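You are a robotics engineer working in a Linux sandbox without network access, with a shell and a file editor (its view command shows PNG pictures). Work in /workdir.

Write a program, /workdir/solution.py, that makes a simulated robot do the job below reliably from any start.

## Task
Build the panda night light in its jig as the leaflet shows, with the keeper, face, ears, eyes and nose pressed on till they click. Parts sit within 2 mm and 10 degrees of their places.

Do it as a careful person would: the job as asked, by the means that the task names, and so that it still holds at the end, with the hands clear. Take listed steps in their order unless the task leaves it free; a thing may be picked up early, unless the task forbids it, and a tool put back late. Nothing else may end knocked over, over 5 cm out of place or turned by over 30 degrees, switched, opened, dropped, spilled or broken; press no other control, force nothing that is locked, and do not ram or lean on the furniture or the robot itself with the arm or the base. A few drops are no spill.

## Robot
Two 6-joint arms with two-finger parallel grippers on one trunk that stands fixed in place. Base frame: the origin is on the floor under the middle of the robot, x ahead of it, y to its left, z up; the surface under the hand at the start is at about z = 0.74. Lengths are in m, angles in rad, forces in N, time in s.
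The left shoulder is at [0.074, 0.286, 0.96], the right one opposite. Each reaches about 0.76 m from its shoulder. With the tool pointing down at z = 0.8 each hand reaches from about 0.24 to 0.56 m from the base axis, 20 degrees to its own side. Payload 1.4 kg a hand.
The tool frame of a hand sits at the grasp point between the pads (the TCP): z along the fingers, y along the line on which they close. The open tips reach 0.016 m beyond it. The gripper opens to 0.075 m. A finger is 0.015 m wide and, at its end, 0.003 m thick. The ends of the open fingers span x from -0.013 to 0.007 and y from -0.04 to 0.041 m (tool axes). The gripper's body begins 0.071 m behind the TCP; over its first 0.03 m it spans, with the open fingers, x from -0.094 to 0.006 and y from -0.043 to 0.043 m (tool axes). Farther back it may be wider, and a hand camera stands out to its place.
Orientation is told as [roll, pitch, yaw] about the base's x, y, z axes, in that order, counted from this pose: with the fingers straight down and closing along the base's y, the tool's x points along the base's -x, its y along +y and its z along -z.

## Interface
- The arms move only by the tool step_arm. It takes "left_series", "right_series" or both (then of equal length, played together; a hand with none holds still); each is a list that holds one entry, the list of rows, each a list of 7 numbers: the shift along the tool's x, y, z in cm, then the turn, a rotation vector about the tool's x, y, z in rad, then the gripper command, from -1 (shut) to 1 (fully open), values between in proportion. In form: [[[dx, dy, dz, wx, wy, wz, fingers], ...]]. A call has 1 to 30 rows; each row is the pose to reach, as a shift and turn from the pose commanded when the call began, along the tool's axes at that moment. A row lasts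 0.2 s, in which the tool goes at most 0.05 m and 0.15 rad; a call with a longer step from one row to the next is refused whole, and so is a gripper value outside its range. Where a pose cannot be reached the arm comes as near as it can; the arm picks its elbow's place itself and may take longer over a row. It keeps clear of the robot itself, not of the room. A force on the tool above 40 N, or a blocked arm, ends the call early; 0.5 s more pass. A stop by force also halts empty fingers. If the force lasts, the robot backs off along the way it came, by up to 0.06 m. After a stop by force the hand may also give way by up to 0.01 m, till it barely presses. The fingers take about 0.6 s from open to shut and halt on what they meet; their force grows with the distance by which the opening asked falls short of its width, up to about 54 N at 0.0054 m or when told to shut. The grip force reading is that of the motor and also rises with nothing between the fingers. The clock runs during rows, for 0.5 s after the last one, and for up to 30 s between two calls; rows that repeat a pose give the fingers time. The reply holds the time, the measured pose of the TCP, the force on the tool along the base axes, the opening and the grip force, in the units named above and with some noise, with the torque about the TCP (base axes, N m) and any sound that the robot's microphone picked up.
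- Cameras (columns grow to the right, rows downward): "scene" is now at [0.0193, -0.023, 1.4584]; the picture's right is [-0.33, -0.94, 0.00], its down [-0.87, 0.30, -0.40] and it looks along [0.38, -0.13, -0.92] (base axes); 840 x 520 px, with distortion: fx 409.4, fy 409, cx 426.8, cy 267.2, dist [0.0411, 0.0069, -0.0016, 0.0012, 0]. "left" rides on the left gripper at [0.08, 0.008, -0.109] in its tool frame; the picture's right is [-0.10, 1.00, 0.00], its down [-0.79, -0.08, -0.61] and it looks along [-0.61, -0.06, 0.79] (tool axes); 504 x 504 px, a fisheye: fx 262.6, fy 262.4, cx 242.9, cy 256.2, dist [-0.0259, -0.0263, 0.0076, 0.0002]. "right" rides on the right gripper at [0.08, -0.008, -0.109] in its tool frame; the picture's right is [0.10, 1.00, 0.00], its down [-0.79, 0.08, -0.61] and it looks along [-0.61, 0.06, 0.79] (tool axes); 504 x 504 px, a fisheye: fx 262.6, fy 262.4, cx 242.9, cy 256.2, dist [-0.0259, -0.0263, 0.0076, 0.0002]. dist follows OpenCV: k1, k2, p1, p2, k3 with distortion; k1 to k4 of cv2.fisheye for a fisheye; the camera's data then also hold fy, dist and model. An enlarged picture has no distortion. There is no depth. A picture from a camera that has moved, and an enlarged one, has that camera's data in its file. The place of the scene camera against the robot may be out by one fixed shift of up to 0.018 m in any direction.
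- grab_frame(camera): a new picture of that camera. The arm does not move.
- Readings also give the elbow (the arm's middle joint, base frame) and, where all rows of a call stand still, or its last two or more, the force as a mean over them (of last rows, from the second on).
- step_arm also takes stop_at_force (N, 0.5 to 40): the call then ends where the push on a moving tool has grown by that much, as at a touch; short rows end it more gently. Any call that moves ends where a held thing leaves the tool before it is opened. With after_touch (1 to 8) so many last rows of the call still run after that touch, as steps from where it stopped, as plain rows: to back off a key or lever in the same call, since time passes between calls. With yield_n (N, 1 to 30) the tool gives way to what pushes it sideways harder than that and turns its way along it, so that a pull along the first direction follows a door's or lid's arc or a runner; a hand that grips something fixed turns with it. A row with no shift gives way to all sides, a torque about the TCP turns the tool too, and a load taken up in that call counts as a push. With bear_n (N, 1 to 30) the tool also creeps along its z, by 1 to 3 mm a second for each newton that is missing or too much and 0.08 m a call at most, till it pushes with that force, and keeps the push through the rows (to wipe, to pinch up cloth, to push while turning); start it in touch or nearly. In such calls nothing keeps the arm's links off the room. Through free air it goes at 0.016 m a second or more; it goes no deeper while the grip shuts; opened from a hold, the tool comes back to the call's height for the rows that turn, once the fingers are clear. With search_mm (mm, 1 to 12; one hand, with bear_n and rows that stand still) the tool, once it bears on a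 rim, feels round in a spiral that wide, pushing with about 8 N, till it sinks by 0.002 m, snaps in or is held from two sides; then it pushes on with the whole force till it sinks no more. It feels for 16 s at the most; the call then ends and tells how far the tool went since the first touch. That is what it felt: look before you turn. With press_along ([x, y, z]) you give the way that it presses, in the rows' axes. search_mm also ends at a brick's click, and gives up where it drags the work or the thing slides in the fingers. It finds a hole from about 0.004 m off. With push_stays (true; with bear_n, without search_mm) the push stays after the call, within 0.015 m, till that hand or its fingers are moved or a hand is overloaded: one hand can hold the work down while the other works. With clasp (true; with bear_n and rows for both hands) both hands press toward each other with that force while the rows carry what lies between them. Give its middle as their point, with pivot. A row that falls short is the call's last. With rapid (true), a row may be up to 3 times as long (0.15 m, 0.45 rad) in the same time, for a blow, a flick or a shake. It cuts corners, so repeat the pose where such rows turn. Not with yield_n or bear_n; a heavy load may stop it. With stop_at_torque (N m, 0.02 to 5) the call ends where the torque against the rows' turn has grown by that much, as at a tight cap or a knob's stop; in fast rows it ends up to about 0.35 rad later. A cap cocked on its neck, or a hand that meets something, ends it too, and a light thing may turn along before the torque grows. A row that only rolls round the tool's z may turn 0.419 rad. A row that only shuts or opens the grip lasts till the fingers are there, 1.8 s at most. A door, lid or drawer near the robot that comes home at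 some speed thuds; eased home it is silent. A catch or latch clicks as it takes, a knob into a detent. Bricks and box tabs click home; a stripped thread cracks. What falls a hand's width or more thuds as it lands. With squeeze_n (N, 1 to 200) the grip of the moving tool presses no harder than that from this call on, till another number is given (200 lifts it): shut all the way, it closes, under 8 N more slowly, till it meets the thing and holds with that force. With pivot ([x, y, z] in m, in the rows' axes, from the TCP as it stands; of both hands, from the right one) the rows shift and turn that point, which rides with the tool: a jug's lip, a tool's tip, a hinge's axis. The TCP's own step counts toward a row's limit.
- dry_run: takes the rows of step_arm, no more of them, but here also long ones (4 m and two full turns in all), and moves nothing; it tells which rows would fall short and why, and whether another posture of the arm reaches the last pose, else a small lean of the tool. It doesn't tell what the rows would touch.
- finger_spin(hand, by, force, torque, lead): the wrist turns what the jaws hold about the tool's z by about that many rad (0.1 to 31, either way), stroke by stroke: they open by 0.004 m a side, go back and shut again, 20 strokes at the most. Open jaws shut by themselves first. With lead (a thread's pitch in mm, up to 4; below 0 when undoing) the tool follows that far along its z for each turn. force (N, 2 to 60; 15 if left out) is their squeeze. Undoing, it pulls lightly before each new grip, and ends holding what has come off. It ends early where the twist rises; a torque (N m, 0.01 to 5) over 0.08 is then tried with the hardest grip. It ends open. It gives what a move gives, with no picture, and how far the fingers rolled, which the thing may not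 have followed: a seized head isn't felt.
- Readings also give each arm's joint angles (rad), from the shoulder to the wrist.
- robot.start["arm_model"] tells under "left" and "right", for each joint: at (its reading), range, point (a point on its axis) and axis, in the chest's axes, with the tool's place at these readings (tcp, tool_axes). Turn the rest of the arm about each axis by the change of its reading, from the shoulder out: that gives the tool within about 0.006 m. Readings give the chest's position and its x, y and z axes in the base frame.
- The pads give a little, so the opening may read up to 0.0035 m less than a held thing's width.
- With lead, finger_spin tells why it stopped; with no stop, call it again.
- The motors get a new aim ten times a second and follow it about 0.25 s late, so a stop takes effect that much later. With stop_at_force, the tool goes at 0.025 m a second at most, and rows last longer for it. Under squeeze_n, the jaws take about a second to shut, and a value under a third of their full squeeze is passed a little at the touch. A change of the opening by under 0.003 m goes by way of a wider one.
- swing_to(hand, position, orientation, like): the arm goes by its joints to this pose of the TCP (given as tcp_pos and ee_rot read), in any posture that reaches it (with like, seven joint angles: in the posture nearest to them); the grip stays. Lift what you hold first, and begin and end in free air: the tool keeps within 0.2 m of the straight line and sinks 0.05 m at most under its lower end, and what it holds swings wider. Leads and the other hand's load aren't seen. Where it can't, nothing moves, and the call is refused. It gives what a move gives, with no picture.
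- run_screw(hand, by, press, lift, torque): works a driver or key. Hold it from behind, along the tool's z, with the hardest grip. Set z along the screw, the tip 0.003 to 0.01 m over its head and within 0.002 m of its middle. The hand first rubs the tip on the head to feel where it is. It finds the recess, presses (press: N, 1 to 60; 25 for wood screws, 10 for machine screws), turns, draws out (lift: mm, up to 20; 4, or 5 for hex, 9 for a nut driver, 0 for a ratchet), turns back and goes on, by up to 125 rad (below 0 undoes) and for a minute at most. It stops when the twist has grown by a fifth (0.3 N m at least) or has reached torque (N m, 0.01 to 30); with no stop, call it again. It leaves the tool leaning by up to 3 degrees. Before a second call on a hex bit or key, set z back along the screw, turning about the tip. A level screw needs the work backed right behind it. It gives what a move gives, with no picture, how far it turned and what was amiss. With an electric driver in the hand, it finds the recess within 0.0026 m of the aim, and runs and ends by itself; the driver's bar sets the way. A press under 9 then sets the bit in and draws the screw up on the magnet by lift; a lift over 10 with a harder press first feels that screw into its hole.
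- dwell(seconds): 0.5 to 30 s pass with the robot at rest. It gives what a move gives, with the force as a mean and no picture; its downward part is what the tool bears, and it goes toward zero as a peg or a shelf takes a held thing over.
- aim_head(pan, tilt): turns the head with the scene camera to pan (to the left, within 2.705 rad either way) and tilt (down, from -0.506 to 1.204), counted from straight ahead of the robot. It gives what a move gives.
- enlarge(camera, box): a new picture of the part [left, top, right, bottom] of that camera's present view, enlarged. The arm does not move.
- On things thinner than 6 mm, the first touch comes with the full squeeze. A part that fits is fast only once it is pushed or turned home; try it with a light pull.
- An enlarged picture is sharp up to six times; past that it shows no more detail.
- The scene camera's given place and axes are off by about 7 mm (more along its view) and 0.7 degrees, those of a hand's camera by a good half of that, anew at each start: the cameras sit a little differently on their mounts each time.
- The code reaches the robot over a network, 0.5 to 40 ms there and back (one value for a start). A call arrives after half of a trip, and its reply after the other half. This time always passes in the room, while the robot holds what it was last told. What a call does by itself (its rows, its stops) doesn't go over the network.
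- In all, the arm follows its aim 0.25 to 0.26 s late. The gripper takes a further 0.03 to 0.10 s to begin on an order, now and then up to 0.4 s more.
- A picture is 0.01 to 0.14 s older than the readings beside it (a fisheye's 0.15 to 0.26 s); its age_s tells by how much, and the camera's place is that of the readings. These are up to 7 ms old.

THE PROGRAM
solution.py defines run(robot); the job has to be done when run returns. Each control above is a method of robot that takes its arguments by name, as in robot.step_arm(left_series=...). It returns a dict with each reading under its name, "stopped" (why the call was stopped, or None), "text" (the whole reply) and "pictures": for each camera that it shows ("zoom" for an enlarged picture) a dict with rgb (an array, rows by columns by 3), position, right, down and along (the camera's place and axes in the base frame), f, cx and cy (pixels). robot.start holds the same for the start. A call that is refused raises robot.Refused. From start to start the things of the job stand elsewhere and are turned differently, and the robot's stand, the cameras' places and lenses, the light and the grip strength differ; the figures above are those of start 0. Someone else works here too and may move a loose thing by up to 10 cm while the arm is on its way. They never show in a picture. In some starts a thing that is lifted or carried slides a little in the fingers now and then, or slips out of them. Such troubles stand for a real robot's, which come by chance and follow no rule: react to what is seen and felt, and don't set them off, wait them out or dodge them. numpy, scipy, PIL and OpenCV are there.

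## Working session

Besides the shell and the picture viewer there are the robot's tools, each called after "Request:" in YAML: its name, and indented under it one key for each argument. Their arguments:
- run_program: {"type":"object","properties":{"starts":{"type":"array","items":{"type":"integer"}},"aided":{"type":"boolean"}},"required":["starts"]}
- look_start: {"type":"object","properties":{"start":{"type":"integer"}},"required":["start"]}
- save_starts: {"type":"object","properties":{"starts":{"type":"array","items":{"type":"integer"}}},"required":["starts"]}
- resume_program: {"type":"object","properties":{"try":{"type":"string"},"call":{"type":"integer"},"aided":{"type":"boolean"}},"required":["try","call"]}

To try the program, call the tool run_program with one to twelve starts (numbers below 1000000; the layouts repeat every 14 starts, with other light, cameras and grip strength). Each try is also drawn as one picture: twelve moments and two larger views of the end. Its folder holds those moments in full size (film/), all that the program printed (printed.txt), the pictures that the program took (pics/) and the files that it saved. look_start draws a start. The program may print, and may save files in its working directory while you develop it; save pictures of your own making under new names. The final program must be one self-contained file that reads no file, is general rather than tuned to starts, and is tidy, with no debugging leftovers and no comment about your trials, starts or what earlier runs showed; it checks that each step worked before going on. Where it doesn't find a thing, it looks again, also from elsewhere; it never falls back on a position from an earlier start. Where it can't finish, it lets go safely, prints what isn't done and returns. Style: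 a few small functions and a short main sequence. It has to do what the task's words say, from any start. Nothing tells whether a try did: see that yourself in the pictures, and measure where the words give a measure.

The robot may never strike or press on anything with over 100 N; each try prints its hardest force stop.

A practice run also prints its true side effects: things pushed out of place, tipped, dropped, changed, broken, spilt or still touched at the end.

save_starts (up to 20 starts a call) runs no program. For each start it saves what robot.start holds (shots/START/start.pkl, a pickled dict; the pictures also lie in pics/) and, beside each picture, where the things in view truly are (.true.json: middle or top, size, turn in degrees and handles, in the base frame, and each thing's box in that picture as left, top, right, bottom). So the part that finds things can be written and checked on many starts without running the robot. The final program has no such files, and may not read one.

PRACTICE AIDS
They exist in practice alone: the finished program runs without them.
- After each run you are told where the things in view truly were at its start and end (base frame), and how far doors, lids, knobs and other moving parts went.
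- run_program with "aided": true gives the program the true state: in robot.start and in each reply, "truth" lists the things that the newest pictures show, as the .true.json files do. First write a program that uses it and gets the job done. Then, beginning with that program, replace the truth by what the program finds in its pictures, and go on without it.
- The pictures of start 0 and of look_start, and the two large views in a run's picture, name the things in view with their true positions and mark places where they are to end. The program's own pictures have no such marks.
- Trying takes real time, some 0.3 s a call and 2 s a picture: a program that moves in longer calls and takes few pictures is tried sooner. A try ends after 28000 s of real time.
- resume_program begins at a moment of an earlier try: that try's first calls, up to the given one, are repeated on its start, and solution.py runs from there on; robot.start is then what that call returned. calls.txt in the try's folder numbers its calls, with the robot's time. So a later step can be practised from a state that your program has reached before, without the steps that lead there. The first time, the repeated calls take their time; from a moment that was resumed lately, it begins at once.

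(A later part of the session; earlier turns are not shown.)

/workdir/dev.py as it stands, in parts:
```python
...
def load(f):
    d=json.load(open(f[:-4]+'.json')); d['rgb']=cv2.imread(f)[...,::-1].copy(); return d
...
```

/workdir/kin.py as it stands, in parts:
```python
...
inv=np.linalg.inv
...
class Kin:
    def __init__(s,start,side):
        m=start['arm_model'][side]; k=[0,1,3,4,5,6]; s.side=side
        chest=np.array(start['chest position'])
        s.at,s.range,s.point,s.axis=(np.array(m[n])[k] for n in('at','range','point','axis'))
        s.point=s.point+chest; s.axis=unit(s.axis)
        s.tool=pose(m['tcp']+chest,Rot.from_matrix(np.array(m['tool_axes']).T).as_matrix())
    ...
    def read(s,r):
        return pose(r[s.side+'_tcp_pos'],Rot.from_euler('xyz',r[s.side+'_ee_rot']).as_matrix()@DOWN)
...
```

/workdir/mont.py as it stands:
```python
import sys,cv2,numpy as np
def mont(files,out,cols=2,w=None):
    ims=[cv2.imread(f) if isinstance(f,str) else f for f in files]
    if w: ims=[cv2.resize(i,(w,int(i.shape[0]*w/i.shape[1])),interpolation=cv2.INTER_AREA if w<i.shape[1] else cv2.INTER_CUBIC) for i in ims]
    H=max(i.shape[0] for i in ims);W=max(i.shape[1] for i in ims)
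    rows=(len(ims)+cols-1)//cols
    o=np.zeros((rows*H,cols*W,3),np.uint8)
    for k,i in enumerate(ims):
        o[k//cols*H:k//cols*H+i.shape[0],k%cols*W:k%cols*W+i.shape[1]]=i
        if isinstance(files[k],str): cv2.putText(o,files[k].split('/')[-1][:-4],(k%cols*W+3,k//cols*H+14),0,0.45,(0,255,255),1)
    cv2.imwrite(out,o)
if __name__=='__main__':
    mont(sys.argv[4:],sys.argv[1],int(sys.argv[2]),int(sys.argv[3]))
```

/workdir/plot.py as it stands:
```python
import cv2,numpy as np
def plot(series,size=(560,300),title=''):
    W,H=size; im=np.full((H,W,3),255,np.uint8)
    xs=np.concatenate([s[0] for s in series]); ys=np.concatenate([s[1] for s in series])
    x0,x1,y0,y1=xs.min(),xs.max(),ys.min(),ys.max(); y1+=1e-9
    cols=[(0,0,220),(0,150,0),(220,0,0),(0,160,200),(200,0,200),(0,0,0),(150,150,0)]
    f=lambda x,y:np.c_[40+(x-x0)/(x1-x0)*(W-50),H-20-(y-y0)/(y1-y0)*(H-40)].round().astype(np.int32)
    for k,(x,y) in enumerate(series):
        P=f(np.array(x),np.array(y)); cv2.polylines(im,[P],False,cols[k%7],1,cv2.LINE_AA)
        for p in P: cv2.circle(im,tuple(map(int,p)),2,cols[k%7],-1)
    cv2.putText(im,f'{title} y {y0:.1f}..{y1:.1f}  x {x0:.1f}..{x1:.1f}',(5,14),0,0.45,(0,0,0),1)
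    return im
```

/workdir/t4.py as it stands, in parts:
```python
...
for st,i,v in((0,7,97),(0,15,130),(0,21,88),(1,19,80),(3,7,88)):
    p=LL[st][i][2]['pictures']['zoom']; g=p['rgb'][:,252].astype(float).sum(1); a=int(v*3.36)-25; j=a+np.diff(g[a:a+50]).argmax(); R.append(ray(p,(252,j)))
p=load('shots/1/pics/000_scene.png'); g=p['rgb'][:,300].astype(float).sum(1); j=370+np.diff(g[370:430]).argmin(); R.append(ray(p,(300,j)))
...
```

View /workdir/m.png

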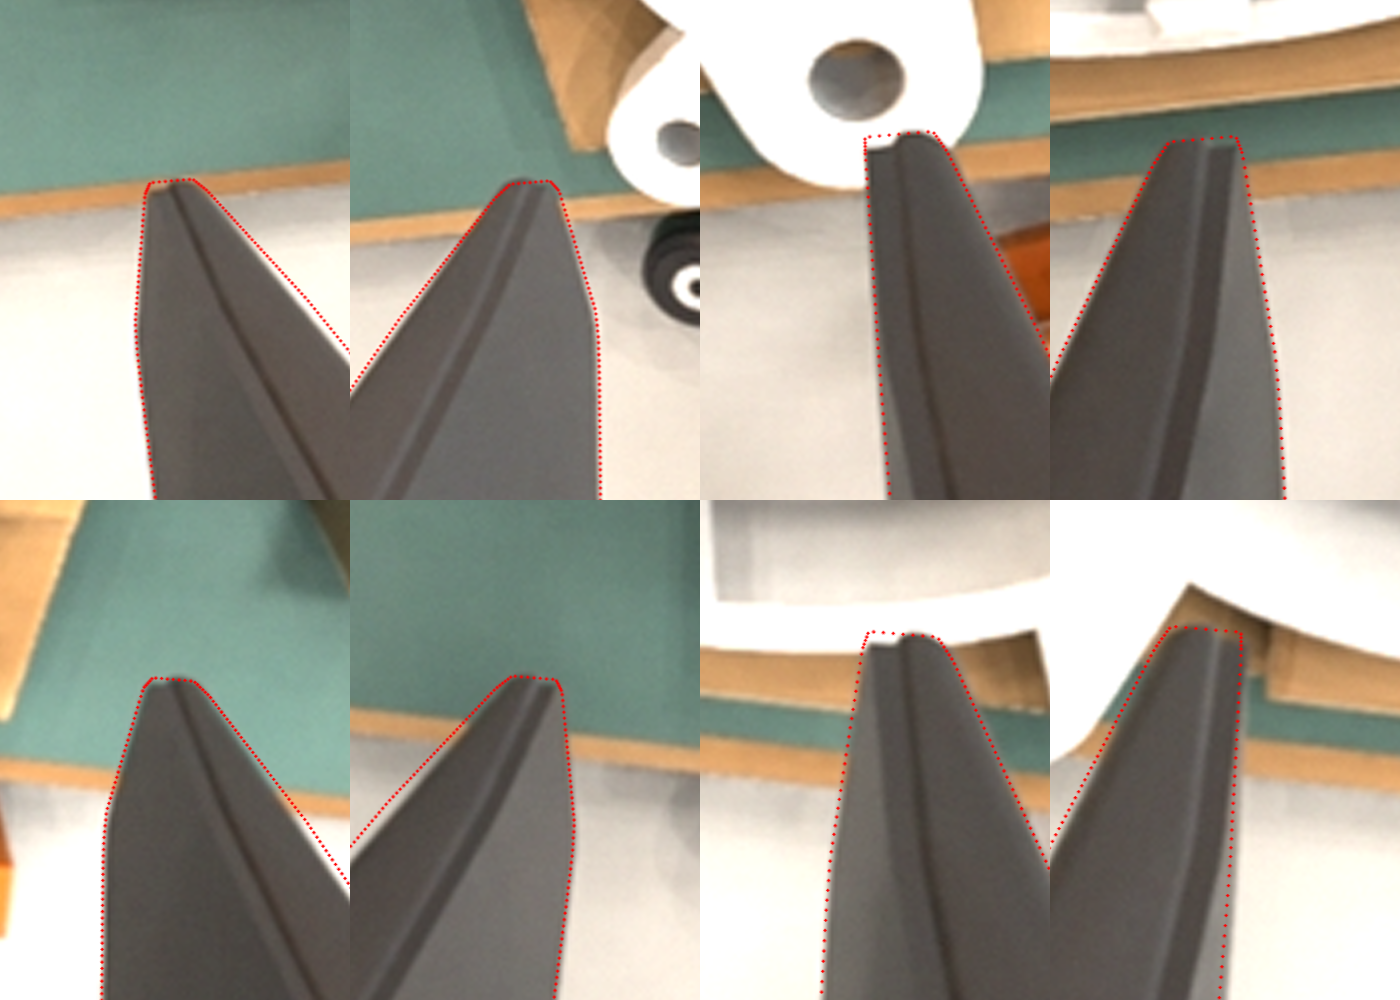

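```bash
cd /workdir && mkdir -p old src && mv an.py an2.py t1.py t3.py t4.py old/ && cp kin.py vis.py dev.py exp.py old/ && rm shell_data.pkl m2.png m_*.png
cat > src/a_geo.py <<'E'
"""Builds the panda night light: finds each part by camera, picks it up, turns it upright and seats it."""
import cv2
import numpy as np
from numpy.linalg import inv, norm
from scipy.ndimage import gaussian_filter1d
from scipy.spatial import ConvexHull
from scipy.spatial.transform import Rotation

MM = 0.001
DEG = np.pi / 180
X, Y, Z = np.eye(3)
DOWN = np.diag([-1.0, 1.0, -1.0])


class Trouble(Exception):
    """A step did not work out; it may be tried again."""


# ---------------------------------------------------------------- poses

def unit(v):
    return v / norm(v, axis=-1, keepdims=True)


def rot(v):
    return Rotation.from_rotvec(v).as_matrix()


def rotvec(R):
    return Rotation.from_matrix(R).as_rotvec()


def pose(p=(0, 0, 0), R=np.eye(3)):
    """4 x 4 poses from places and rotations, one or many."""
    p, R = np.asarray(p, float), np.asarray(R, float)
    T = np.zeros(np.broadcast_shapes(p.shape[:-1], R.shape[:-2]) + (4, 4))
    T[..., :3, :3], T[..., :3, 3], T[..., 3, 3] = R, p, 1
    return T


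def spot(x, y, z):
    return pose(np.array([x, y, z]) * MM)


def turn(axis, angles):
    return pose(R=rot(np.multiply.outer(angles, axis)))


def carry(T, p):
    """Points moved by a pose."""
    shift = T[..., :3, 3]
    return p @ np.swapaxes(T[..., :3, :3], -1, -2) + (shift[..., None, :] if np.ndim(p) > 1 else shift)


def diff(A, B):
    """The shift and the turn that lead from pose B to pose A."""
    return np.r_[A[:3, 3] - B[:3, 3], rotvec(A[:3, :3] @ B[:3, :3].T)]


def nudge(T, d):
    return pose(T[:3, 3] + d[:3], rot(d[3:]) @ T[:3, :3])


def angle(a, b, axis):
    """The turn about the axis that leads from a to b."""
    along = (a * axis).sum(-1) * (b * axis).sum(-1)
    return np.arctan2((np.cross(a, b) * axis).sum(-1), (a * b).sum(-1) - along)


def grid(*ranges):
    return np.stack(np.meshgrid(*ranges, indexing="ij"), -1).reshape(-1, len(ranges))


def span(half, step):
    return np.arange(-int(half / step), int(half / step) + 1) * step


E
cat > src/b_shape.py <<'E'
# ---------------------------------------------------------------- shapes (sizes in mm)

def oval(a, b, z, x=0, y=0, power=2.0, n=48):
    t = (np.arange(n) + 0.5) * 2 * np.pi / n
    r = (abs(np.cos(t)) ** power + abs(np.sin(t)) ** power) ** (-1 / power)
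    return np.c_[x + a * r * np.cos(t), y + b * r * np.sin(t), np.full(n, z)] * MM


def disc(r, z, x=0, y=0):
    return oval(r, r, z, x, y)


def rect(a, b, z, x=0, y=0):
    return (np.array([[a, b, 0], [-a, b, 0], [-a, -b, 0], [a, -b, 0]]) + [x, y, z]) * MM


def block(a, b, low, high, x=0, y=0):
    return np.r_[rect(a, b, low, x, y), rect(a, b, high, x, y)]


def lathe(*profile, x=0, y=0):
    return np.vstack([disc(r, z, x, y) for r, z in profile])


def egg(a, b, *profile):
    return np.vstack([oval(a - inset, b - inset, z, power=2.36, n=72) for inset, z in profile])


class Shape:
    """Convex solids and flat marks on them, with points sampled along all their edges."""

    def __init__(self, solids, marks=(), step=0.5 * MM, creases=True):
        self.corners, self.planes, edges = np.vstack(solids), [], []
        for points in solids:
            hull = ConvexHull(points)
            n = hull.equations[:, :3]
            self.planes.append(np.unique(hull.equations.round(7), axis=0))
            edges += [[points[ends[k - 1]], points[ends[k - 2]], n[f], n[g]]
                      for f, ends in enumerate(hull.simplices) for k, g in enumerate(hull.neighbors[f])
                      if g > f and n[f] @ n[g] < 0.99999]
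        for mark in marks:
            n = unit(np.cross(mark[1] - mark[0], mark[2] - mark[1]))
            edges += [[p, q, n, n] for p, q in zip(mark, np.roll(mark, 1, 0))]
        p, q, n1, n2 = np.array(edges).transpose(1, 0, 2)
        count = np.ceil(norm(q - p, axis=1) / step).astype(int)
        i = np.repeat(np.arange(len(p)), count)
        self.piece, self.n1, self.n2 = (q - p)[i] / count[i, None], n1[i], n2[i]
        self.points = p[i] + self.piece * np.concatenate([np.arange(k) + 0.5 for k in count])[:, None]
        bend = (self.n1 * self.n2).sum(1)
        self.marked = bend > 0.999999
        self.sharp = self.marked | (bend < 0.3) & creases
        self.middle = (self.corners.min(0) + self.corners.max(0)) / 2
        self.radius = norm(self.corners - self.middle, axis=1).max()

    def hides(self, eye, points):
        """Which of the points lie behind the solids, seen from the eye."""
        hidden = np.zeros(len(points), bool)
        points = points + unit(eye - points) * 0.6 * MM
        for h in self.planes:
            a, b = points @ h[:, :3].T + h[:, 3], h[:, :3] @ eye + h[:, 3]
            t = a / (a - b + 1e-15)
            hidden |= np.where(a > 0, np.where(b > 0, 9, t), 0).max(1) < np.where((b > 0) & (a <= 0), t, 1).min(1)
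        return hidden

    def outline(self, eye):
        """The edge points that show from the eye."""
        front1, front2 = (((eye - self.points) * n).sum(1) > 0 for n in (self.n1, self.n2))
        i = np.flatnonzero((front1 != front2) | self.sharp & front1)
        return i[self.marked[i] | ~self.hides(eye, self.points[i])]


def button(r, h, inset, bevel, rings=()):
    body, peg = lathe((r, 0), (r, h - bevel), (r - inset, h)), lathe((2.6, 0), (2.6, -5.2), (1.8, -6))
    return Shape([body, peg], [disc(ring, h) for ring in rings])


def fingers(gap, sections):
    """Both fingers, from sections (z, front x, back x, thickness); each stretch is one solid."""
    rings = [[[front, 0, z], [front, thick, z], [back, 0, z]] for z, front, back, thick in sections]
    solids = [np.vstack(rings[:5])] + [np.vstack(pair) for pair in zip(rings[4:], rings[5:])]
    return Shape([(s * MM + Y * gap / 2) * [1, side, 1] for s in solids for side in (1, -1)], creases=False)


FINGER = [(16, 4, -5, 2.3), (15, 5.4, -6.5, 2.4), (13, 5.7, -8.3, 2.8), (0, 6.5, -19, 4.7), (-12, 6.5, -27, 6.4),
          (-62, 7, -90, 25)]
BOTH = (1, -1)
JIG = Shape(
    [block(42, 52, -19.8, 0), egg(30.1, 38.1, (2, 0), (0, 2), (0, 14.5))]
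    + [block(6, 17, 0, 6.2, x=36.4 * s) for s in BOTH] + [block(15, 6, 0, 6.2, y=44.35 * s) for s in BOTH]
    + [np.r_[lathe((8, 7.6), (8, 14.4), x=33.3, y=34.5 * s), lathe((6, 7.6), (6, 14.4), x=19, y=23 * s)]
       for s in BOTH],
    [egg(27.15, 35.3, (0, 14.5))] + [disc(3.06, 14.4, 33.3, 34.5 * s) for s in BOTH]
    + [rect(3.38, 0.95, 2.8, y=6.35 * s) for s in BOTH], step=MM)
HOLDER = Shape([block(11.4, 31.5, -18.6, 0)], step=MM)
BLADE = Shape([np.r_[block(5, 3.05, 0, 8), rect(4.4, 2.45, 8.6)], block(3.15, 0.75, -18, 0)])
KEEPER = Shape([block(8.4, 13, 0, 11.8)], [rect(5.4, 9.95, 0)[::-1]])
BOARD = Shape([egg(21.9, 30, (0, 0), (0, 1.56)), lathe((6.56, 1.56), (6.56, 10.2), (5.4, 11.4))],
              [disc(2.5, 1.56, y=22 * s) for s in BOTH])
FACE = Shape([egg(30, 38, (0, 0), (0, 11.15), (1.3, 14.24), (3.33, 15.93))],
             [disc(2.8, 15.93, 5.05, 14.9 * s) for s in BOTH] + [disc(2.8, 15.93, -10.9)]
             + [disc(3.6, 16, -9.9, 23 * s) for s in BOTH], step=MM)
EAR = button(11, 11, 1.9, 2.3)
EYE = button(8, 7.9, 1.63, 2.1, rings=(3.48, 1.58))
NOSE = button(6, 7.9, 1.83, 1.8)


E
cat > src/c_view.py <<'E'
# ---------------------------------------------------------------- pictures

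def camera_pose(picture):
    axes = np.c_[picture["right"], picture["down"], picture["along"]]
    return pose(picture["position"], Rotation.from_matrix(axes).as_matrix())


def project(picture, points):
    """Pixels of points given in the camera's frame."""
    xy, k = points[..., :2] / np.maximum(points[..., 2:], 1e-6), picture.get("dist")
    if picture.get("model") == "fisheye":
        r = norm(points[..., :2], axis=-1, keepdims=True) + 1e-12
        t = np.arctan2(r, points[..., 2:])
        xy = points[..., :2] / r * t * np.polyval([*k[::-1], 1], t * t)
    elif k is not None:
        xy = xy * np.polyval([k[1], k[0], 1], (xy ** 2).sum(-1, keepdims=True))
    return xy * [picture["f"], picture.get("fy", picture["f"])] + [picture["cx"], picture["cy"]]


def sample(image, pixels):
    maps = np.float32(pixels).reshape(len(pixels), -1, 2)
    parts = [cv2.remap(image, maps[i:i + 30000], None, cv2.INTER_LINEAR, borderMode=cv2.BORDER_REPLICATE)
             for i in range(0, len(maps), 30000)]
    return np.concatenate(parts).reshape(pixels.shape[:-1] + image.shape[2:])


class View:
    """A picture with its camera's pose; fits shapes to the edges in it."""

    def __init__(self, picture, camera, covers=()):
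        self.picture, self.camera, self.covers = picture, camera, list(covers)
        self.image, self.fields = picture["rgb"].astype(np.float32), {}

    def pixels(self, points):
        return project(self.picture, carry(inv(self.camera), points))

    def scale(self, T):
        return self.picture["f"] / norm(T[:3, 3] - self.camera[:3, 3])

    def shows(self, points, covers=()):
        u = self.pixels(points)
        seen = ((u > 3) & (u < np.array(self.image.shape[1::-1]) - 4)).all(1)
        for shape, T in [*self.covers, *covers]:
            seen[seen] = ~shape.hides(carry(inv(T), self.camera[:3, 3]), carry(inv(T), points[seen]))
        return seen

    def edges(self, shape, T, covers=()):
        """Points, pixels, normals and lengths of the pieces of edge that should show."""
        i = shape.outline(carry(inv(T), self.camera[:3, 3]))
        i = i[self.shows(carry(T, shape.points[i]), covers)]
        points = carry(T, shape.points[i])
        u = self.pixels(points)
        along = self.pixels(points + shape.piece[i] @ T[:3, :3].T) - u
        length = norm(along, axis=1) + 1e-9
        return points, u, along[:, ::-1] * [1, -1] / length[:, None], length

    def field(self, blur):
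        """The direction of the edges at each pixel, as a doubled angle."""
        blur = max(1, round(blur / 2))
        if blur not in self.fields:
            smooth = cv2.GaussianBlur(np.log(self.image + 20), (0, 0), blur)
            g = cv2.Sobel(smooth, -1, 1, 0) + 1j * cv2.Sobel(smooth, -1, 0, 1)
            z = (g * g).sum(2) / ((abs(g) ** 2).sum(2) + (0.25 / blur) ** 2)
            self.fields[blur] = cv2.GaussianBlur(np.float32(np.dstack([z.real, z.imag])), (0, 0), blur)
        return self.fields[blur]

    def sweep(self, shape, T, shifts, blur, covers=()):
        """How well the shape fits at best when moved by one of the shifts, and its pose then."""
        points, _, n, length = self.edges(shape, T, covers)
        if len(points) < 10:
            return 0, T
        i = np.searchsorted(np.cumsum(length), np.linspace(0, length.sum(), 122)[1:-1])
        found = sample(self.field(blur * self.scale(T)), self.pixels(points[i] + shifts[:, None]))
        scores = (found * np.c_[n[i, 0] ** 2 - n[i, 1] ** 2, 2 * n[i, 0] * n[i, 1]]).sum(2).mean(1)
        return scores.max(), pose(shifts[scores.argmax()]) @ T

    def around(self, T, across, deep, step):
        """Shifts across the line of sight to a pose, and along it."""
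        ray = unit(T[:3, 3] - self.camera[:3, 3])
        right = unit(np.cross(self.camera[:3, 1], ray))
        steps = grid(span(across, step), span(across, step), span(deep, 4 * step))
        return steps @ np.array([right, np.cross(ray, right), ray])

    def seek(self, u, n, reach):
        """The offset along n of the best edge near each pixel, and its weight."""
        k = span(reach * 1.5 + 4, 1)
        lines = u[:, None] + k[:, None] * n[:, None]
        profile = sum(sample(self.image, lines + j * n[:, None, ::-1] * [1, -1]) for j in (-1.5, 0, 1.5)) / 3
        slope = norm(gaussian_filter1d(profile, 1, axis=1, order=1), axis=2)
        contrast = (slope / (gaussian_filter1d(profile.mean(2), 2, axis=1) + 20))[:, 1:-1]
        a, b, c = slope[:, :-2], slope[:, 1:-1], slope[:, 2:]
        merit = ((b > a) & (b >= c)) * np.sqrt(contrast) * np.exp(-0.5 * (k[1:-1] / reach) ** 2)
        best = np.arange(len(u)), merit.argmax(1)
        offset = k[1:-1][best[1]] + np.clip(0.5 * (a - c)[best] / ((a - 2 * b + c)[best] - 1e-9), -1, 1)
        return offset, (merit[best] > 0) * contrast[best] ** 2 / (contrast[best] ** 2 + 0.04 ** 2)

    def fit(self, shape, T, spread, prior=None, covers=(), reaches=(2, 1.4, 1, 0.7, 0.5, 0.35, 0.25, 0.25)):
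        """The share of the edges found, and the pose that lays the shape on them."""
        prior, trust = T if prior is None else prior, np.diag(1 / np.square(spread))
        for reach in reaches:
            points, u, n, length = self.edges(shape, T, covers)
            if len(points) < 10:
                return 0, T
            slack = max(reach * MM * self.scale(T), 1.5) / 3
            offset, weight = self.seek(u, n, 3 * slack)
            moves = [*np.eye(3)] + [np.cross(axis, points - T[:3, 3]) for axis in np.eye(3)]
            J = np.array([((self.pixels(points + m * 1e-5) - u) * n).sum(1) * 1e5 for m in moves]).T
            step = np.zeros(6)
            for _ in range(4):
                w = weight * np.minimum(length, 6) / 12 / (slack + (offset - J @ step) ** 2 / slack) ** 2
                step = np.linalg.solve(J.T * w @ J + trust, J.T * w @ offset + trust @ diff(prior, T))
            T = nudge(T, step)
        return np.average(weight * (abs(offset - J @ step) < 1.2), weights=length), T


def spread(shift, lift, tilt, spin):
    """How far a pose may be off: in mm sideways and in height, in degrees of tilt and about the vertical."""
    return np.array([shift * MM, shift * MM, lift * MM, tilt * DEG, tilt * DEG, spin * DEG])


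def enlarge(robot, name, lens, point, radius):
    """An enlarged picture of the room round a point, which is given in the camera's frame."""
    size = np.array(lens["rgb"].shape[1::-1])
    half = np.clip(radius / norm(point) * lens["f"] / size[1], 1 / 12, 0.49) * size
    middle = np.clip(project(lens, point), half, size - half)
    box = [int(v) for v in (*(middle - half), *(middle + half))]
    return robot.enlarge(camera=name, box=box)["pictures"]["zoom"]


E
cat > src/d_arm.py <<'E'
# ---------------------------------------------------------------- arms

class Chain:
    """An arm's kinematics as the robot reads them."""

    def __init__(self, start, side):
        model, real = start["arm_model"][side], [0, 1, 3, 4, 5, 6]
        chest = pose(start["chest position"], Rotation.from_matrix(np.transpose(start["chest axes"])).as_matrix())
        self.at, self.range, point, axis = (np.array(model[key])[real] for key in ("at", "range", "point", "axis"))
        self.point, self.axis = carry(chest, point), unit(axis) @ chest[:3, :3].T
        self.tool = chest @ pose(model["tcp"], Rotation.from_matrix(np.transpose(model["tool_axes"])).as_matrix())

    def forward(self, q):
        """The tool's pose and its Jacobian."""
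        T, points, axes = np.eye(4), [], []
        for point, axis, R in zip(self.point, self.axis, rot(self.axis * (q - self.at)[:, None])):
            points.append(carry(T, point))
            axes.append(T[:3, :3] @ axis)
            T = T @ pose(point - R @ point, R)
        T = T @ self.tool
        return T, np.c_[np.cross(axes, T[:3, 3] - points), axes].T

    def inverse(self, T):
        """Joint angles for tool poses, and how far they stay from the arm's limits."""
        p, a, n = self.point, self.axis, self.axis[1]
        wrist = p[5] + a[5] * ((p[4] - p[5]) @ a[5])
        moved = np.reshape(T, (-1, 4, 4)) @ inv(self.tool)
        reach = carry(moved, wrist) - p[0]
        swing = angle(np.cross(n, Z), reach, a[0])
        back = rot(-swing[:, None] * a[0])
        reach, R = np.einsum("nij,nj->ni", back, reach) + p[0], back @ moved[:, :3, :3]
        pointing = R @ a[5]
        hinge = unit(np.cross(n, pointing)) * np.sign(np.cross(n, a[5]) @ a[4])
        pitch = angle(a[4], hinge, n)
        pitched = rot(pitch[:, None] * n)
        yaw, roll = angle(pitched @ a[5], pointing, hinge), angle(hinge, R @ a[4], pointing)
        upper, fore, aim = (v @ (np.cross(n, Z) - 1j * Z)
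                            for v in (p[2] - p[1], p[3] - p[2], reach + pitched @ (p[3] - wrist) - p[1]))
        bend = np.arccos(np.clip((abs(aim) ** 2 - abs(upper) ** 2 - abs(fore) ** 2) / abs(2 * upper * fore), -1, 1))
        elbow = bend - np.angle(fore / upper)
        shoulder = np.angle(aim / (upper + fore * np.exp(1j * elbow)))
        middle, half = self.range.mean(1), np.ptp(self.range, axis=1) / 2
        q = (self.at + np.c_[swing, shoulder, elbow, pitch - shoulder - elbow, yaw, roll] - middle + np.pi) \
            % (2 * np.pi) - np.pi
        room = np.minimum((half - abs(q)).min(1), (bend - 0.3) / 2)
        return (q + middle).reshape(np.shape(T)[:-2] + (6,)), room.reshape(np.shape(T)[:-2])


class Arm:
    """One arm with its camera; it learns how far its hand truly is from where it is read."""

    def __init__(self, robot, side):
        self.robot, self.side, self.chain = robot, side, Chain(robot.start, side)
        self.lens = robot.start["pictures"][side]
        self.note(robot.start)
        self.mount = self.told_mount = inv(self.chain.forward(self.q)[0]) @ camera_pose(self.lens)
        self.error = np.zeros(15)
        self.doubt = np.diag(np.square([0.022] * 6 + [12 * MM] * 3 + [MM] * 3 + [0.007] * 3))
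        self.drag = np.array([0.005, 0.025, 0.006, 0.005, 0.011, 0.010])
        self.aim, self.opening = self.q, 0.075

    def note(self, reply):
        R = Rotation.from_euler("xyz", reply[self.side + "_ee_rot"]).as_matrix() @ DOWN
        self.q = self.chain.inverse(pose(reply[self.side + "_tcp_pos"], R))[0]
        self.reply, self.gap = reply, reply[self.side + "_finger_gap"]

    def tool(self, q=None, error=None):
        """The hand's true pose at joint readings."""
        q, e = self.q if q is None else q, self.error if error is None else error
        return pose(e[6:9]) @ self.chain.forward(q + e[:6])[0] @ pose(e[9:12], rot(e[12:]))

    def joints(self, T):
        e = self.error
        q, room = self.chain.inverse(pose(-e[6:9]) @ T @ inv(pose(e[9:12], rot(e[12:]))))
        return q - e[:6], room

    def learn(self, seen, true):
        """Kalman step: a thing that stands at the pose `true` was just seen at the pose `seen`."""
        held = inv(self.tool()) @ seen
        H = np.array([diff(self.tool(error=self.error + e) @ held, seen) for e in np.eye(15) * 1e-5]).T * 1e5
        gain = self.doubt @ H.T @ inv(H @ self.doubt @ H.T + np.diag(spread(0.7, 0.7, 0.2, 0.2) ** 2))
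        self.error, self.doubt = self.error + gain @ diff(true, seen), self.doubt - gain @ H @ self.doubt

    def look(self, point, radius):
        picture = enlarge(self.robot, self.side, self.lens, carry(inv(self.tool() @ self.mount), point), radius)
        self.q = self.chain.inverse(camera_pose(picture) @ inv(self.told_mount))[0]
        return View(picture, self.tool() @ self.mount, [(fingers(self.gap, FINGER), self.tool())])

    def swing(self, q):
        """Goes to joint angles in one move; afterwards the arm's aim is known for sure."""
        T = self.chain.forward(q)[0]
        turned = Rotation.from_matrix(T[:3, :3] @ DOWN).as_euler("xyz")
        self.note(self.robot.swing_to(hand=self.side, position=T[:3, 3].tolist(), orientation=turned.tolist()))
        self.aim = q

    def play(self, aims, **options):
        """Sends joint angles, one set for each row."""
        grip = float(np.clip(self.opening / 0.0375 - 1, -1, 1))
        for i in range(0, len(aims), 30):
            back = inv(self.chain.forward(self.aim)[0])
            steps = [back @ self.chain.forward(q)[0] for q in aims[i:i + 30]]
            rows = [[*(T[:3, 3] * 100).tolist(), *rotvec(T[:3, :3]).tolist(), grip] for T in steps]
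            self.note(self.robot.step_arm(**{self.side + "_series": [rows]}, **options))
            self.aim = aims[i:i + 30][-1]

    def ramp(self, start, end, pace=0.035):
        """Rows from one set of joint angles to another, the tool going `pace` in each at most."""
        speed = np.max([abs(self.chain.forward(q)[1] @ (end - start)) for q in (start, (start + end) / 2, end)], 0)
        rows = int(max(norm(speed[:3]) / pace, norm(speed[3:]) / 0.12)) + 1
        return list(np.linspace(start, end, rows + 1)[1:])

    def go(self, q, hold=1):
        self.play(self.ramp(self.aim, q) + [q] * hold)

    def grip(self, opening, **options):
        self.opening = opening
        self.play([self.aim] * 3, **options)


E
cat > src/z_dev.py <<'E'
import pickle, time, traceback
np.set_printoptions(precision=2, suppress=True, linewidth=200)
LOG = []
def slim(r): return {a: b for a, b in r.items() if a not in ("pictures", "truth", "arm_model")}
def mm(d): return np.r_[d[:3] / MM, d[3:] / DEG]
def draw(v, items, z=2, gain=1):
    im = cv2.resize(np.clip(v.image[..., ::-1] * float(gain), 0, 255).astype(np.uint8), None, fx=z, fy=z, interpolation=cv2.INTER_CUBIC)
    for k, it in enumerate(items):
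        for p in v.edges(*it)[1]: cv2.circle(im, tuple(int(x) for x in ((p + .5) * z - .5) * 16), 16, [(0, 0, 255), (0, 255, 0), (255, 0, 255), (255, 255, 0)][k % 4], -1, cv2.LINE_AA, 4)
    return im
E
cat > src/x_exp.py <<'E'
def truth(robot, name, r=None):
    return [t for t in (r or robot.start)["truth"] if name in t["name"]]
def find_fingers(arm):
    v = arm.look(carry(arm.tool(), Z*0.008), 0.055)
    v = View(v.picture, arm.mount); sh = fingers(arm.gap, FINGER[:5])
    T = v.sweep(sh, np.eye(4), v.around(np.eye(4), 10*MM, 12*MM, 0.6*MM), 0.8*MM)[1]
    sc, T = v.fit(sh, T, spread(5, 5, 0.01, 0.01))
    print('fingers', sc, T[:3,3]/MM); arm.mount = pose(-T[:3,3]) @ arm.mount
def calibrate(arm, jig):
    s = 1 if arm.side == 'left' else -1
    for k, (yaw, pitch, x, y) in enumerate([(0,10,0,0),(-60,15,0,0),(-20,35,0,0),(35,5,0,0),(-20,10,20,-50),(-20,15,-20,50)]):
        T = jig @ spot(x,y*s,0) @ turn(Z, yaw*s*DEG) @ turn(-Y, pitch*DEG) @ spot(10, 0, 85) @ pose(R=DOWN)
        q, room = arm.joints(T)
        if room < .1: print('skip', k); continue
        arm.go(q, 3)
        if k == 0: find_fingers(arm)
        v = arm.look(jig[:3,3], 0.085 if k < 2 else .07)
        T = v.sweep(JIG, jig, v.around(jig, 30*MM, 20*MM, 1.5*MM) if k < 2 else v.around(jig, 15*MM, 6*MM, 1.5*MM), 2.5*MM)[1]
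        sc, T = v.fit(JIG, T, spread(20,20,5,5), reaches=(3,3,2,2,1.4,1,.7,.5,.35,.25))
        print(k, round(sc,2), mm(diff(T, jig)))
        if sc > .5: arm.learn(T, jig)
    print(arm.error*1e3)
def run(robot):
    try: main(robot)
    finally: pickle.dump(LOG, open('log.pkl','wb'))
def main(robot):
    import os
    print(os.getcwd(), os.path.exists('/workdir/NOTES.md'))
    A = {s: Arm(robot, s) for s in ('left','right')}
    for s, y in (('left',.35),('right',-.35)): A[s].swing(A[s].joints(pose([.25,y,1.0],DOWN))[0])
    robot.aim_head(pan=0, tilt=0.98); r = robot.grab_frame(camera='scene')
    b = truth(robot, 'night light work', r)[0]['centre']; jig = pose([b[0]+.035, b[1], .772])
    a = A['left']; calibrate(a, jig)
    def log(tag): LOG.append((tag, a.aim.copy(), a.q.copy(), slim(a.reply)))
    T0 = jig @ spot(-65, 20, -20+16) @ pose(R=DOWN)
    a.opening = 0
    a.go(a.joints(pose(Z*.07) @ T0)[0])
    for rep in range(2):
        q = a.joints(pose(Z*.03) @ T0)[0]; s = np.array([1,1,-1,1,1,1])*(-1)**rep
        amp = np.array([.012,.03,.025,.03,.03,.02])
        a.go(q - s*(amp+a.drag)); a.play(list(np.linspace(q-s*amp, q, 6) + s*a.drag)); log('creep')
        for dt in (.5,.5,1,2,4,8): a.note(robot.dwell(seconds=dt)); log('creep')
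    K = np.array([80,80,80,40,10,10.])
    for mode in ('cart','joint'):
        q = a.joints(T0)[0]; J = a.chain.forward(q)[1]
        a.go(a.joints(pose(Z*.02) @ T0)[0], 2); a.go(q, 3); log(mode)
        for F in (3,6,9,12,16,20,25,30):
            a.go(a.joints(pose(-Z*F*MM*1.5) @ T0)[0] if mode=='cart' else q + J.T @ np.r_[0,0,-F,0,0,0] / K, 3); log(mode)
            print(mode, F, mm(diff(a.tool(), T0)), a.reply['left_contact_force'], a.reply['left_ft_torque'], a.reply['stopped'])
            if a.reply['stopped']: break
            if F in (3,12,25):
                v = a.look(carry(jig, np.array([-30,0,0])*MM), .08); LOG.append(('pic', v.picture, v.camera))
        a.swing(a.joints(pose(Z*.03) @ T0)[0])
    a.go(a.joints(pose(Z*.002) @ T0)[0], 3)
    for F in (5,15,25):
        a.play([a.aim]*15, bear_n=F); print('bear', F, mm(diff(a.tool(), T0)), a.reply['text'][:700] if F==15 else a.reply['left_contact_force']); log('bear')
    a.swing(a.joints(pose(Z*.08) @ T0)[0])
E
cat > build.sh <<'E'
#!/bin/bash
# build.sh [extra files]: solution.py from the library and the given dev files
cd /workdir; cat src/[a-w]_*.py "$@" > solution.py; python3 -c "import ast;ast.parse(open('solution.py').read())"
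E
chmod +x build.sh; ./build.sh src/z_dev.py src/x_exp.py; python3 -c "
import time;t=time.time();exec(open('solution.py').read());print(time.time()-t);t=time.time();fingers(.02,FINGER);print(time.time()-t)
s=pickle.load(open('shots/1/start.pkl','rb'));c=Chain(s,'left');print(c.inverse(c.forward(c.at+.2)[0])[0]-c.at, c.range)"
```

```text
1.407172441482544
0.0032465457916259766
[0.2 0.2 0.2 0.2 0.2 0.2] [[-2.58  3.02]
 [-1.54  2.06]
 [ 0.03  3.05]
 [-1.54  1.54]
 [ 0.03  3.11]
 [-2.06  2.06]]
```

Request:
run_program:
  starts: [5,19]
  aided: true

```text
start 5: the program crashed; ended at 4 s after 4 calls; force stops 0; side effects: none; picture: runs/012_start5/film.png
truly, at the start (base frame, m): green circuit board middle [0.365, 0.075, 0.766], turned -90.0 degrees; flat mains blade middle [0.445, 0.041, 0.766], turned -90.0 degrees; orange pin keeper middle [0.287, 0.139, 0.746], turned 95.0 degrees; white panda face middle [0.451, -0.164, 0.76], turned -105.0 degrees; black panda ear middle [0.273, -0.201, 0.748], turned 39.0 degrees; black panda ear middle [0.391, 0.139, 0.761], turned -179.0 degrees; panda eye middle [0.372, 0.023, 0.759], turned 180.0 degrees; panda eye middle [0.32, -0.204, 0.759], turned 38.0 degrees; pink panda nose middle [0.308, -0.248, 0.759], turned -148.0 degrees; night light back shell middle [0.441, -0.055, 0.783], turned -90.0 degrees; night light work board middle [0.4, -0.055, 0.759], turned -90.0 degrees; round white bulb middle [0.357, 0.245, 0.791], turned -90.0 degrees; pink outlet face middle [0.39, -0.365, 0.758], turned -90.0 degrees; pink outlet face middle [0.327, -0.43, 0.758], turned -90.0 degrees; black shade ring middle [0.36, 0.345, 0.758], turned -90.0 degrees; enamel lamp shade middle [0.475, 0.265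, 0.763], turned -90.0 degrees
truly, at the end (base frame, m): green circuit board middle [0.365, 0.075, 0.766], turned -90.0 degrees; flat mains blade middle [0.445, 0.041, 0.766], turned -90.0 degrees; orange pin keeper middle [0.287, 0.139, 0.746], turned 95.0 degrees; white panda face middle [0.451, -0.164, 0.76], turned -105.0 degrees; black panda ear middle [0.273, -0.201, 0.748], turned 39.0 degrees; black panda ear middle [0.391, 0.139, 0.761], turned -179.0 degrees; panda eye middle [0.372, 0.023, 0.759], turned 180.0 degrees; panda eye middle [0.32, -0.204, 0.759], turned 38.0 degrees; pink panda nose middle [0.308, -0.248, 0.759], turned -148.0 degrees; round white bulb middle [0.357, 0.245, 0.791], turned -90.0 degrees; pink outlet face middle [0.327, -0.43, 0.758], turned -90.0 degrees; black shade ring middle [0.36, 0.345, 0.758], turned -90.0 degrees; pink outlet face middle [0.39, -0.365, 0.758], turned -90.0 degrees; pink outlet face middle [0.39, -0.43, 0.758], turned -90.0 degrees; brass contact strip middle [0.45, -0.4, 0.761], turned -90.0 degrees; shaded lamp work board middle [0.425, 0.46, 0.757], turned -90.0 degrees
/workdir/runs/012_start5 True
Traceback (most recent call last):
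  File "solution.py", line 465, in run
    try: main(robot)
         ~~~~^^^^^^^
  File "solution.py", line 473, in main
    b = truth(robot, 'night light work', r)[0]['centre']; jig = pose([b[0]+.035, b[1], .772])
        ~~~~~~~~~~~~~~~~~~~~~~~~~~~~~~~~~~~^^^
IndexError: list index out of range

start 19: the program crashed; ended at 4 s after 4 calls; force stops 0; side effects: none; picture: runs/012_start19/film.png
truly, at the start (base frame, m): green circuit board middle [0.365, 0.075, 0.766], turned -90.0 degrees; orange pin keeper middle [0.287, 0.138, 0.746], turned 95.0 degrees; white panda face middle [0.451, -0.164, 0.76], turned -105.0 degrees; black panda ear middle [0.273, -0.201, 0.748], turned 39.0 degrees; black panda ear middle [0.391, 0.139, 0.761], turned -179.0 degrees; panda eye middle [0.372, 0.023, 0.759], turned 180.0 degrees; panda eye middle [0.32, -0.204, 0.759], turned 38.0 degrees; pink panda nose middle [0.308, -0.248, 0.759], turned -148.0 degrees; round white bulb middle [0.357, 0.245, 0.791], turned -90.0 degrees; night light back shell middle [0.441, -0.055, 0.783], turned -90.0 degrees; night light work board middle [0.4, -0.055, 0.759], turned -90.0 degrees; enamel lamp shade middle [0.475, 0.265, 0.763], turned -90.0 degrees; black shade ring middle [0.36, 0.345, 0.758], turned -90.0 degrees; pink outlet face middle [0.39, -0.365, 0.758], turned -90.0 degrees; pink outlet face middle [0.327, -0.43, 0.758], turned -90.0 degrees; brass contact strip middle [0.45, -0.4, 0.761], turned -90.0 degrees
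truly, at the end (base frame, m): green circuit board middle [0.365, 0.075, 0.766], turned -90.0 degrees; orange pin keeper middle [0.287, 0.138, 0.746], turned 95.0 degrees; white panda face middle [0.451, -0.164, 0.76], turned -105.0 degrees; black panda ear middle [0.273, -0.201, 0.748], turned 39.0 degrees; black panda ear middle [0.391, 0.139, 0.761], turned -179.0 degrees; panda eye middle [0.372, 0.023, 0.759], turned 180.0 degrees; panda eye middle [0.32, -0.204, 0.759], turned 38.0 degrees; pink panda nose middle [0.308, -0.248, 0.759], turned -148.0 degrees; round white bulb middle [0.357, 0.245, 0.791], turned -90.0 degrees; black shade ring middle [0.36, 0.345, 0.758], turned -90.0 degrees; pink outlet face middle [0.327, -0.43, 0.758], turned -90.0 degrees; pink outlet face middle [0.39, -0.365, 0.758], turned -90.0 degrees; pink outlet face middle [0.39, -0.43, 0.758], turned -90.0 degrees; brass contact strip middle [0.45, -0.4, 0.761], turned -90.0 degrees; shaded lamp work board middle [0.425, 0.46, 0.757], turned -90.0 degrees; enamel lamp shade middle [0.475, 0.265, 0.763], turned -90.0 degrees
/workdir/runs/012_start19 True
Traceback (most recent call last):
  File "solution.py", line 465, in run
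    try: main(robot)
         ~~~~^^^^^^^
  File "solution.py", line 473, in main
    b = truth(robot, 'night light work', r)[0]['centre']; jig = pose([b[0]+.035, b[1], .772])
        ~~~~~~~~~~~~~~~~~~~~~~~~~~~~~~~~~~~^^^
IndexError: list index out of range
```

```bash
cd /workdir && cat > dv.py <<'E'
import os; os.environ["OMP_NUM_THREADS"]=os.environ["OPENBLAS_NUM_THREADS"]="1"
import glob, json, sys
for f in sorted(glob.glob('/workdir/src/[a-w]_*.py'))+['/workdir/src/z_dev.py']: exec(compile(open(f).read(), f, 'exec'))
from mont import mont
from plot import plot
def load(f):
    d=json.load(open(f[:-4]+'.json')); d['rgb']=cv2.imread(f)[...,::-1].copy(); return d
E
python3 - <<'E'
from dv import *
ims=[]
for f in sorted(glob.glob('runs/01[12]_*/pics/004_scene.png')):
    p=load(f); v=View(p,camera_pose(p)); t=time.time()
    sh=grid(span(.2,.004),span(.25,.004),[0])
    res=[v.sweep(JIG,pose([.44,0,.772])@turn(Z,a*DEG),sh,4*MM) for a in(-20,0,20)]
    print(f,[(round(float(s),2),T[:2,3]) for s,T in res],time.time()-t)
    sc,T=max(res,key=lambda r:r[0]); ims.append(draw(v,[(JIG,T)],1))
mont(ims[:4],'m.png',2)
E
```

```text
runs/011_start0/pics/004_scene.png [(0.35, array([ 0.36, -0.05])), (0.55, array([ 0.36, -0.05])), (0.3, array([ 0.36, -0.05]))] 0.9923505783081055
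runs/011_start1/pics/004_scene.png [(0.35, array([ 0.42, -0.01])), (0.53, array([ 0.43, -0.  ])), (0.3, array([ 0.42, -0.  ]))] 0.8717308044433594
runs/011_start3/pics/004_scene.png [(0.32, array([ 0.25, -0.19])), (0.56, array([ 0.39, -0.02])), (0.3, array([ 0.39, -0.02]))] 0.8392646312713623
runs/012_start19/pics/004_scene.png [(0.35, array([ 0.43, -0.16])), (0.51, array([ 0.42, -0.06])), (0.32, array([ 0.43, -0.16]))] 0.8351781368255615
runs/012_start5/pics/004_scene.png [(0.36, array([ 0.45, -0.16])), (0.53, array([ 0.44, -0.05])), (0.32, array([ 0.45, -0.15]))] 0.9092986583709717
```

View /workdir/m.png

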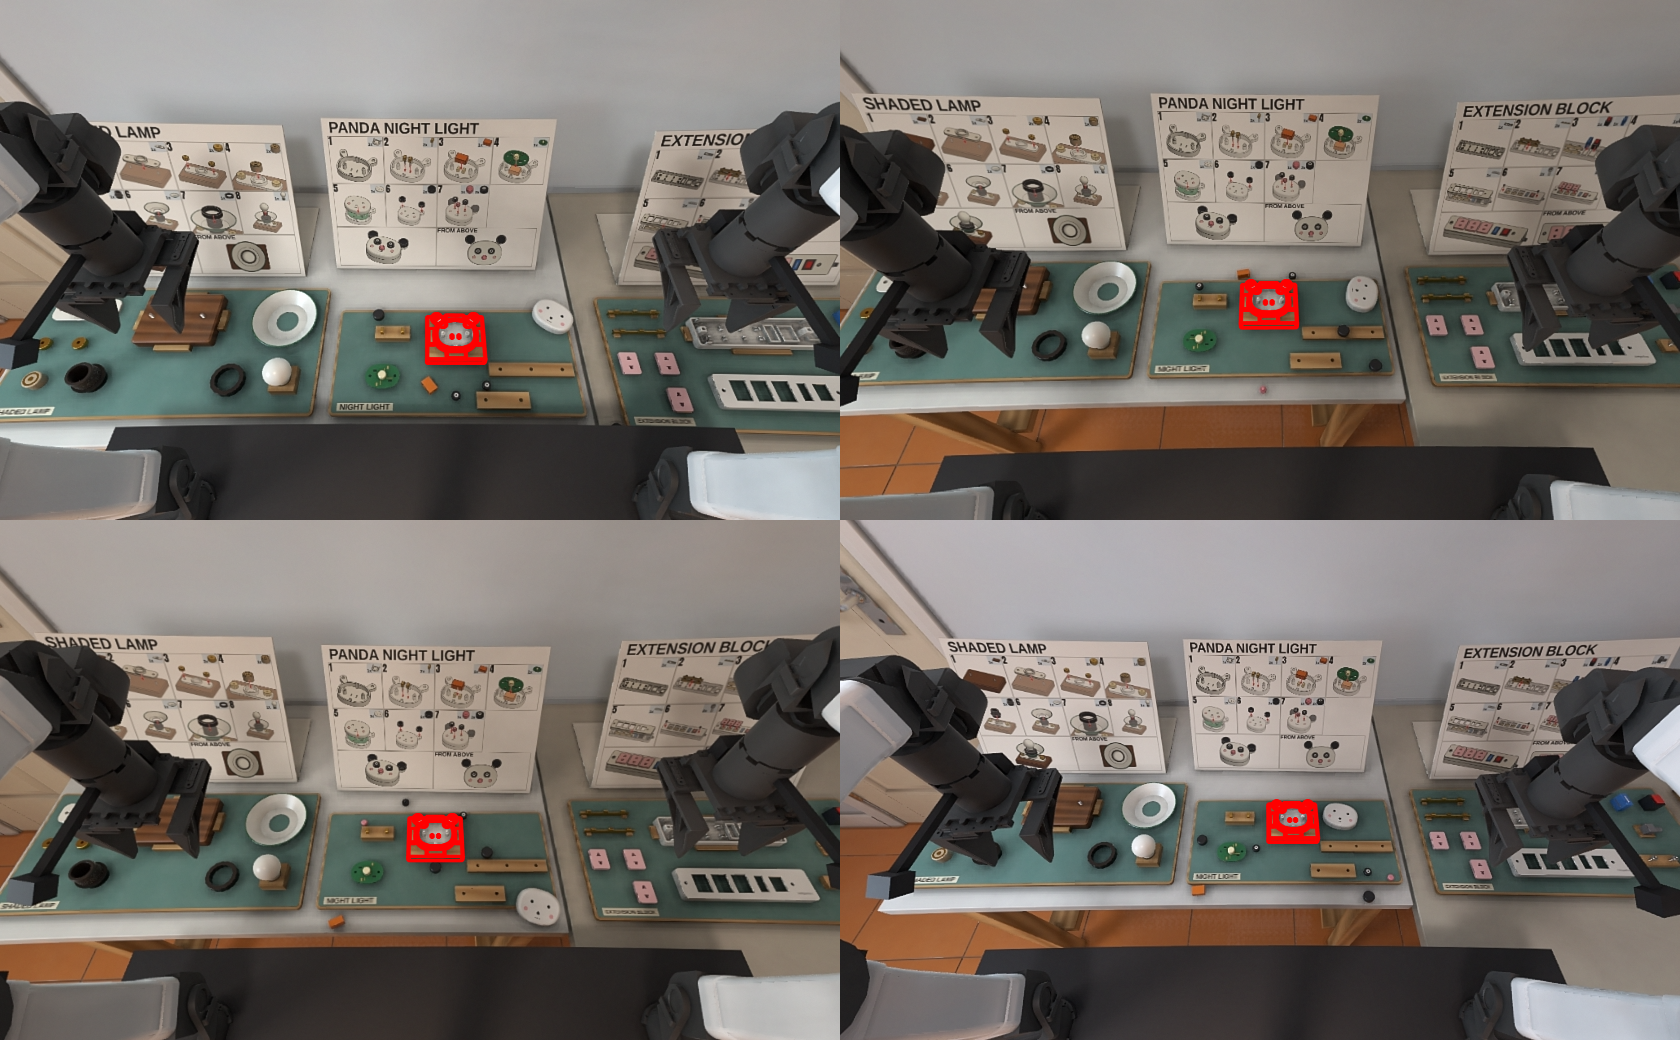

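```bash
cd /workdir && python3 - <<'E'
s=open('src/x_exp.py').read()
s=s.replace("""    robot.aim_head(pan=0, tilt=0.98); r = robot.grab_frame(camera='scene')
    b = truth(robot, 'night light work', r)[0]['centre']; jig = pose([b[0]+.035, b[1], .772])
""","""    jig = find_jig(robot)
""")
s=s.replace("def run(robot)","""def find_jig(robot):
    robot.aim_head(pan=0, tilt=0.98); p = robot.grab_frame(camera='scene')['pictures']['scene']; v = View(p, camera_pose(p))
    sc, T = v.sweep(JIG, pose([.44,0,.772]), grid(span(.2,.004),span(.25,.004),[0]), 4*MM)
    z = enlarge(robot, 'scene', p, carry(inv(v.camera), T[:3,3]), .08); v = View(z, camera_pose(z))
    sc, T = v.fit(JIG, v.sweep(JIG, T, grid(span(.01,.001),span(.01,.001),[0]), 2*MM)[1], spread(10,10,1,3))
    print('jig', sc, mm(diff(T, np.eye(4))))
    return pose([*T[:2,3], .772]) @ turn(Z, rotvec(T[:3,:3])[2])
def run(robot)""")
open('src/x_exp.py','w').write(s)
E
./build.sh src/z_dev.py src/x_exp.py
```

```text
(no output)
```

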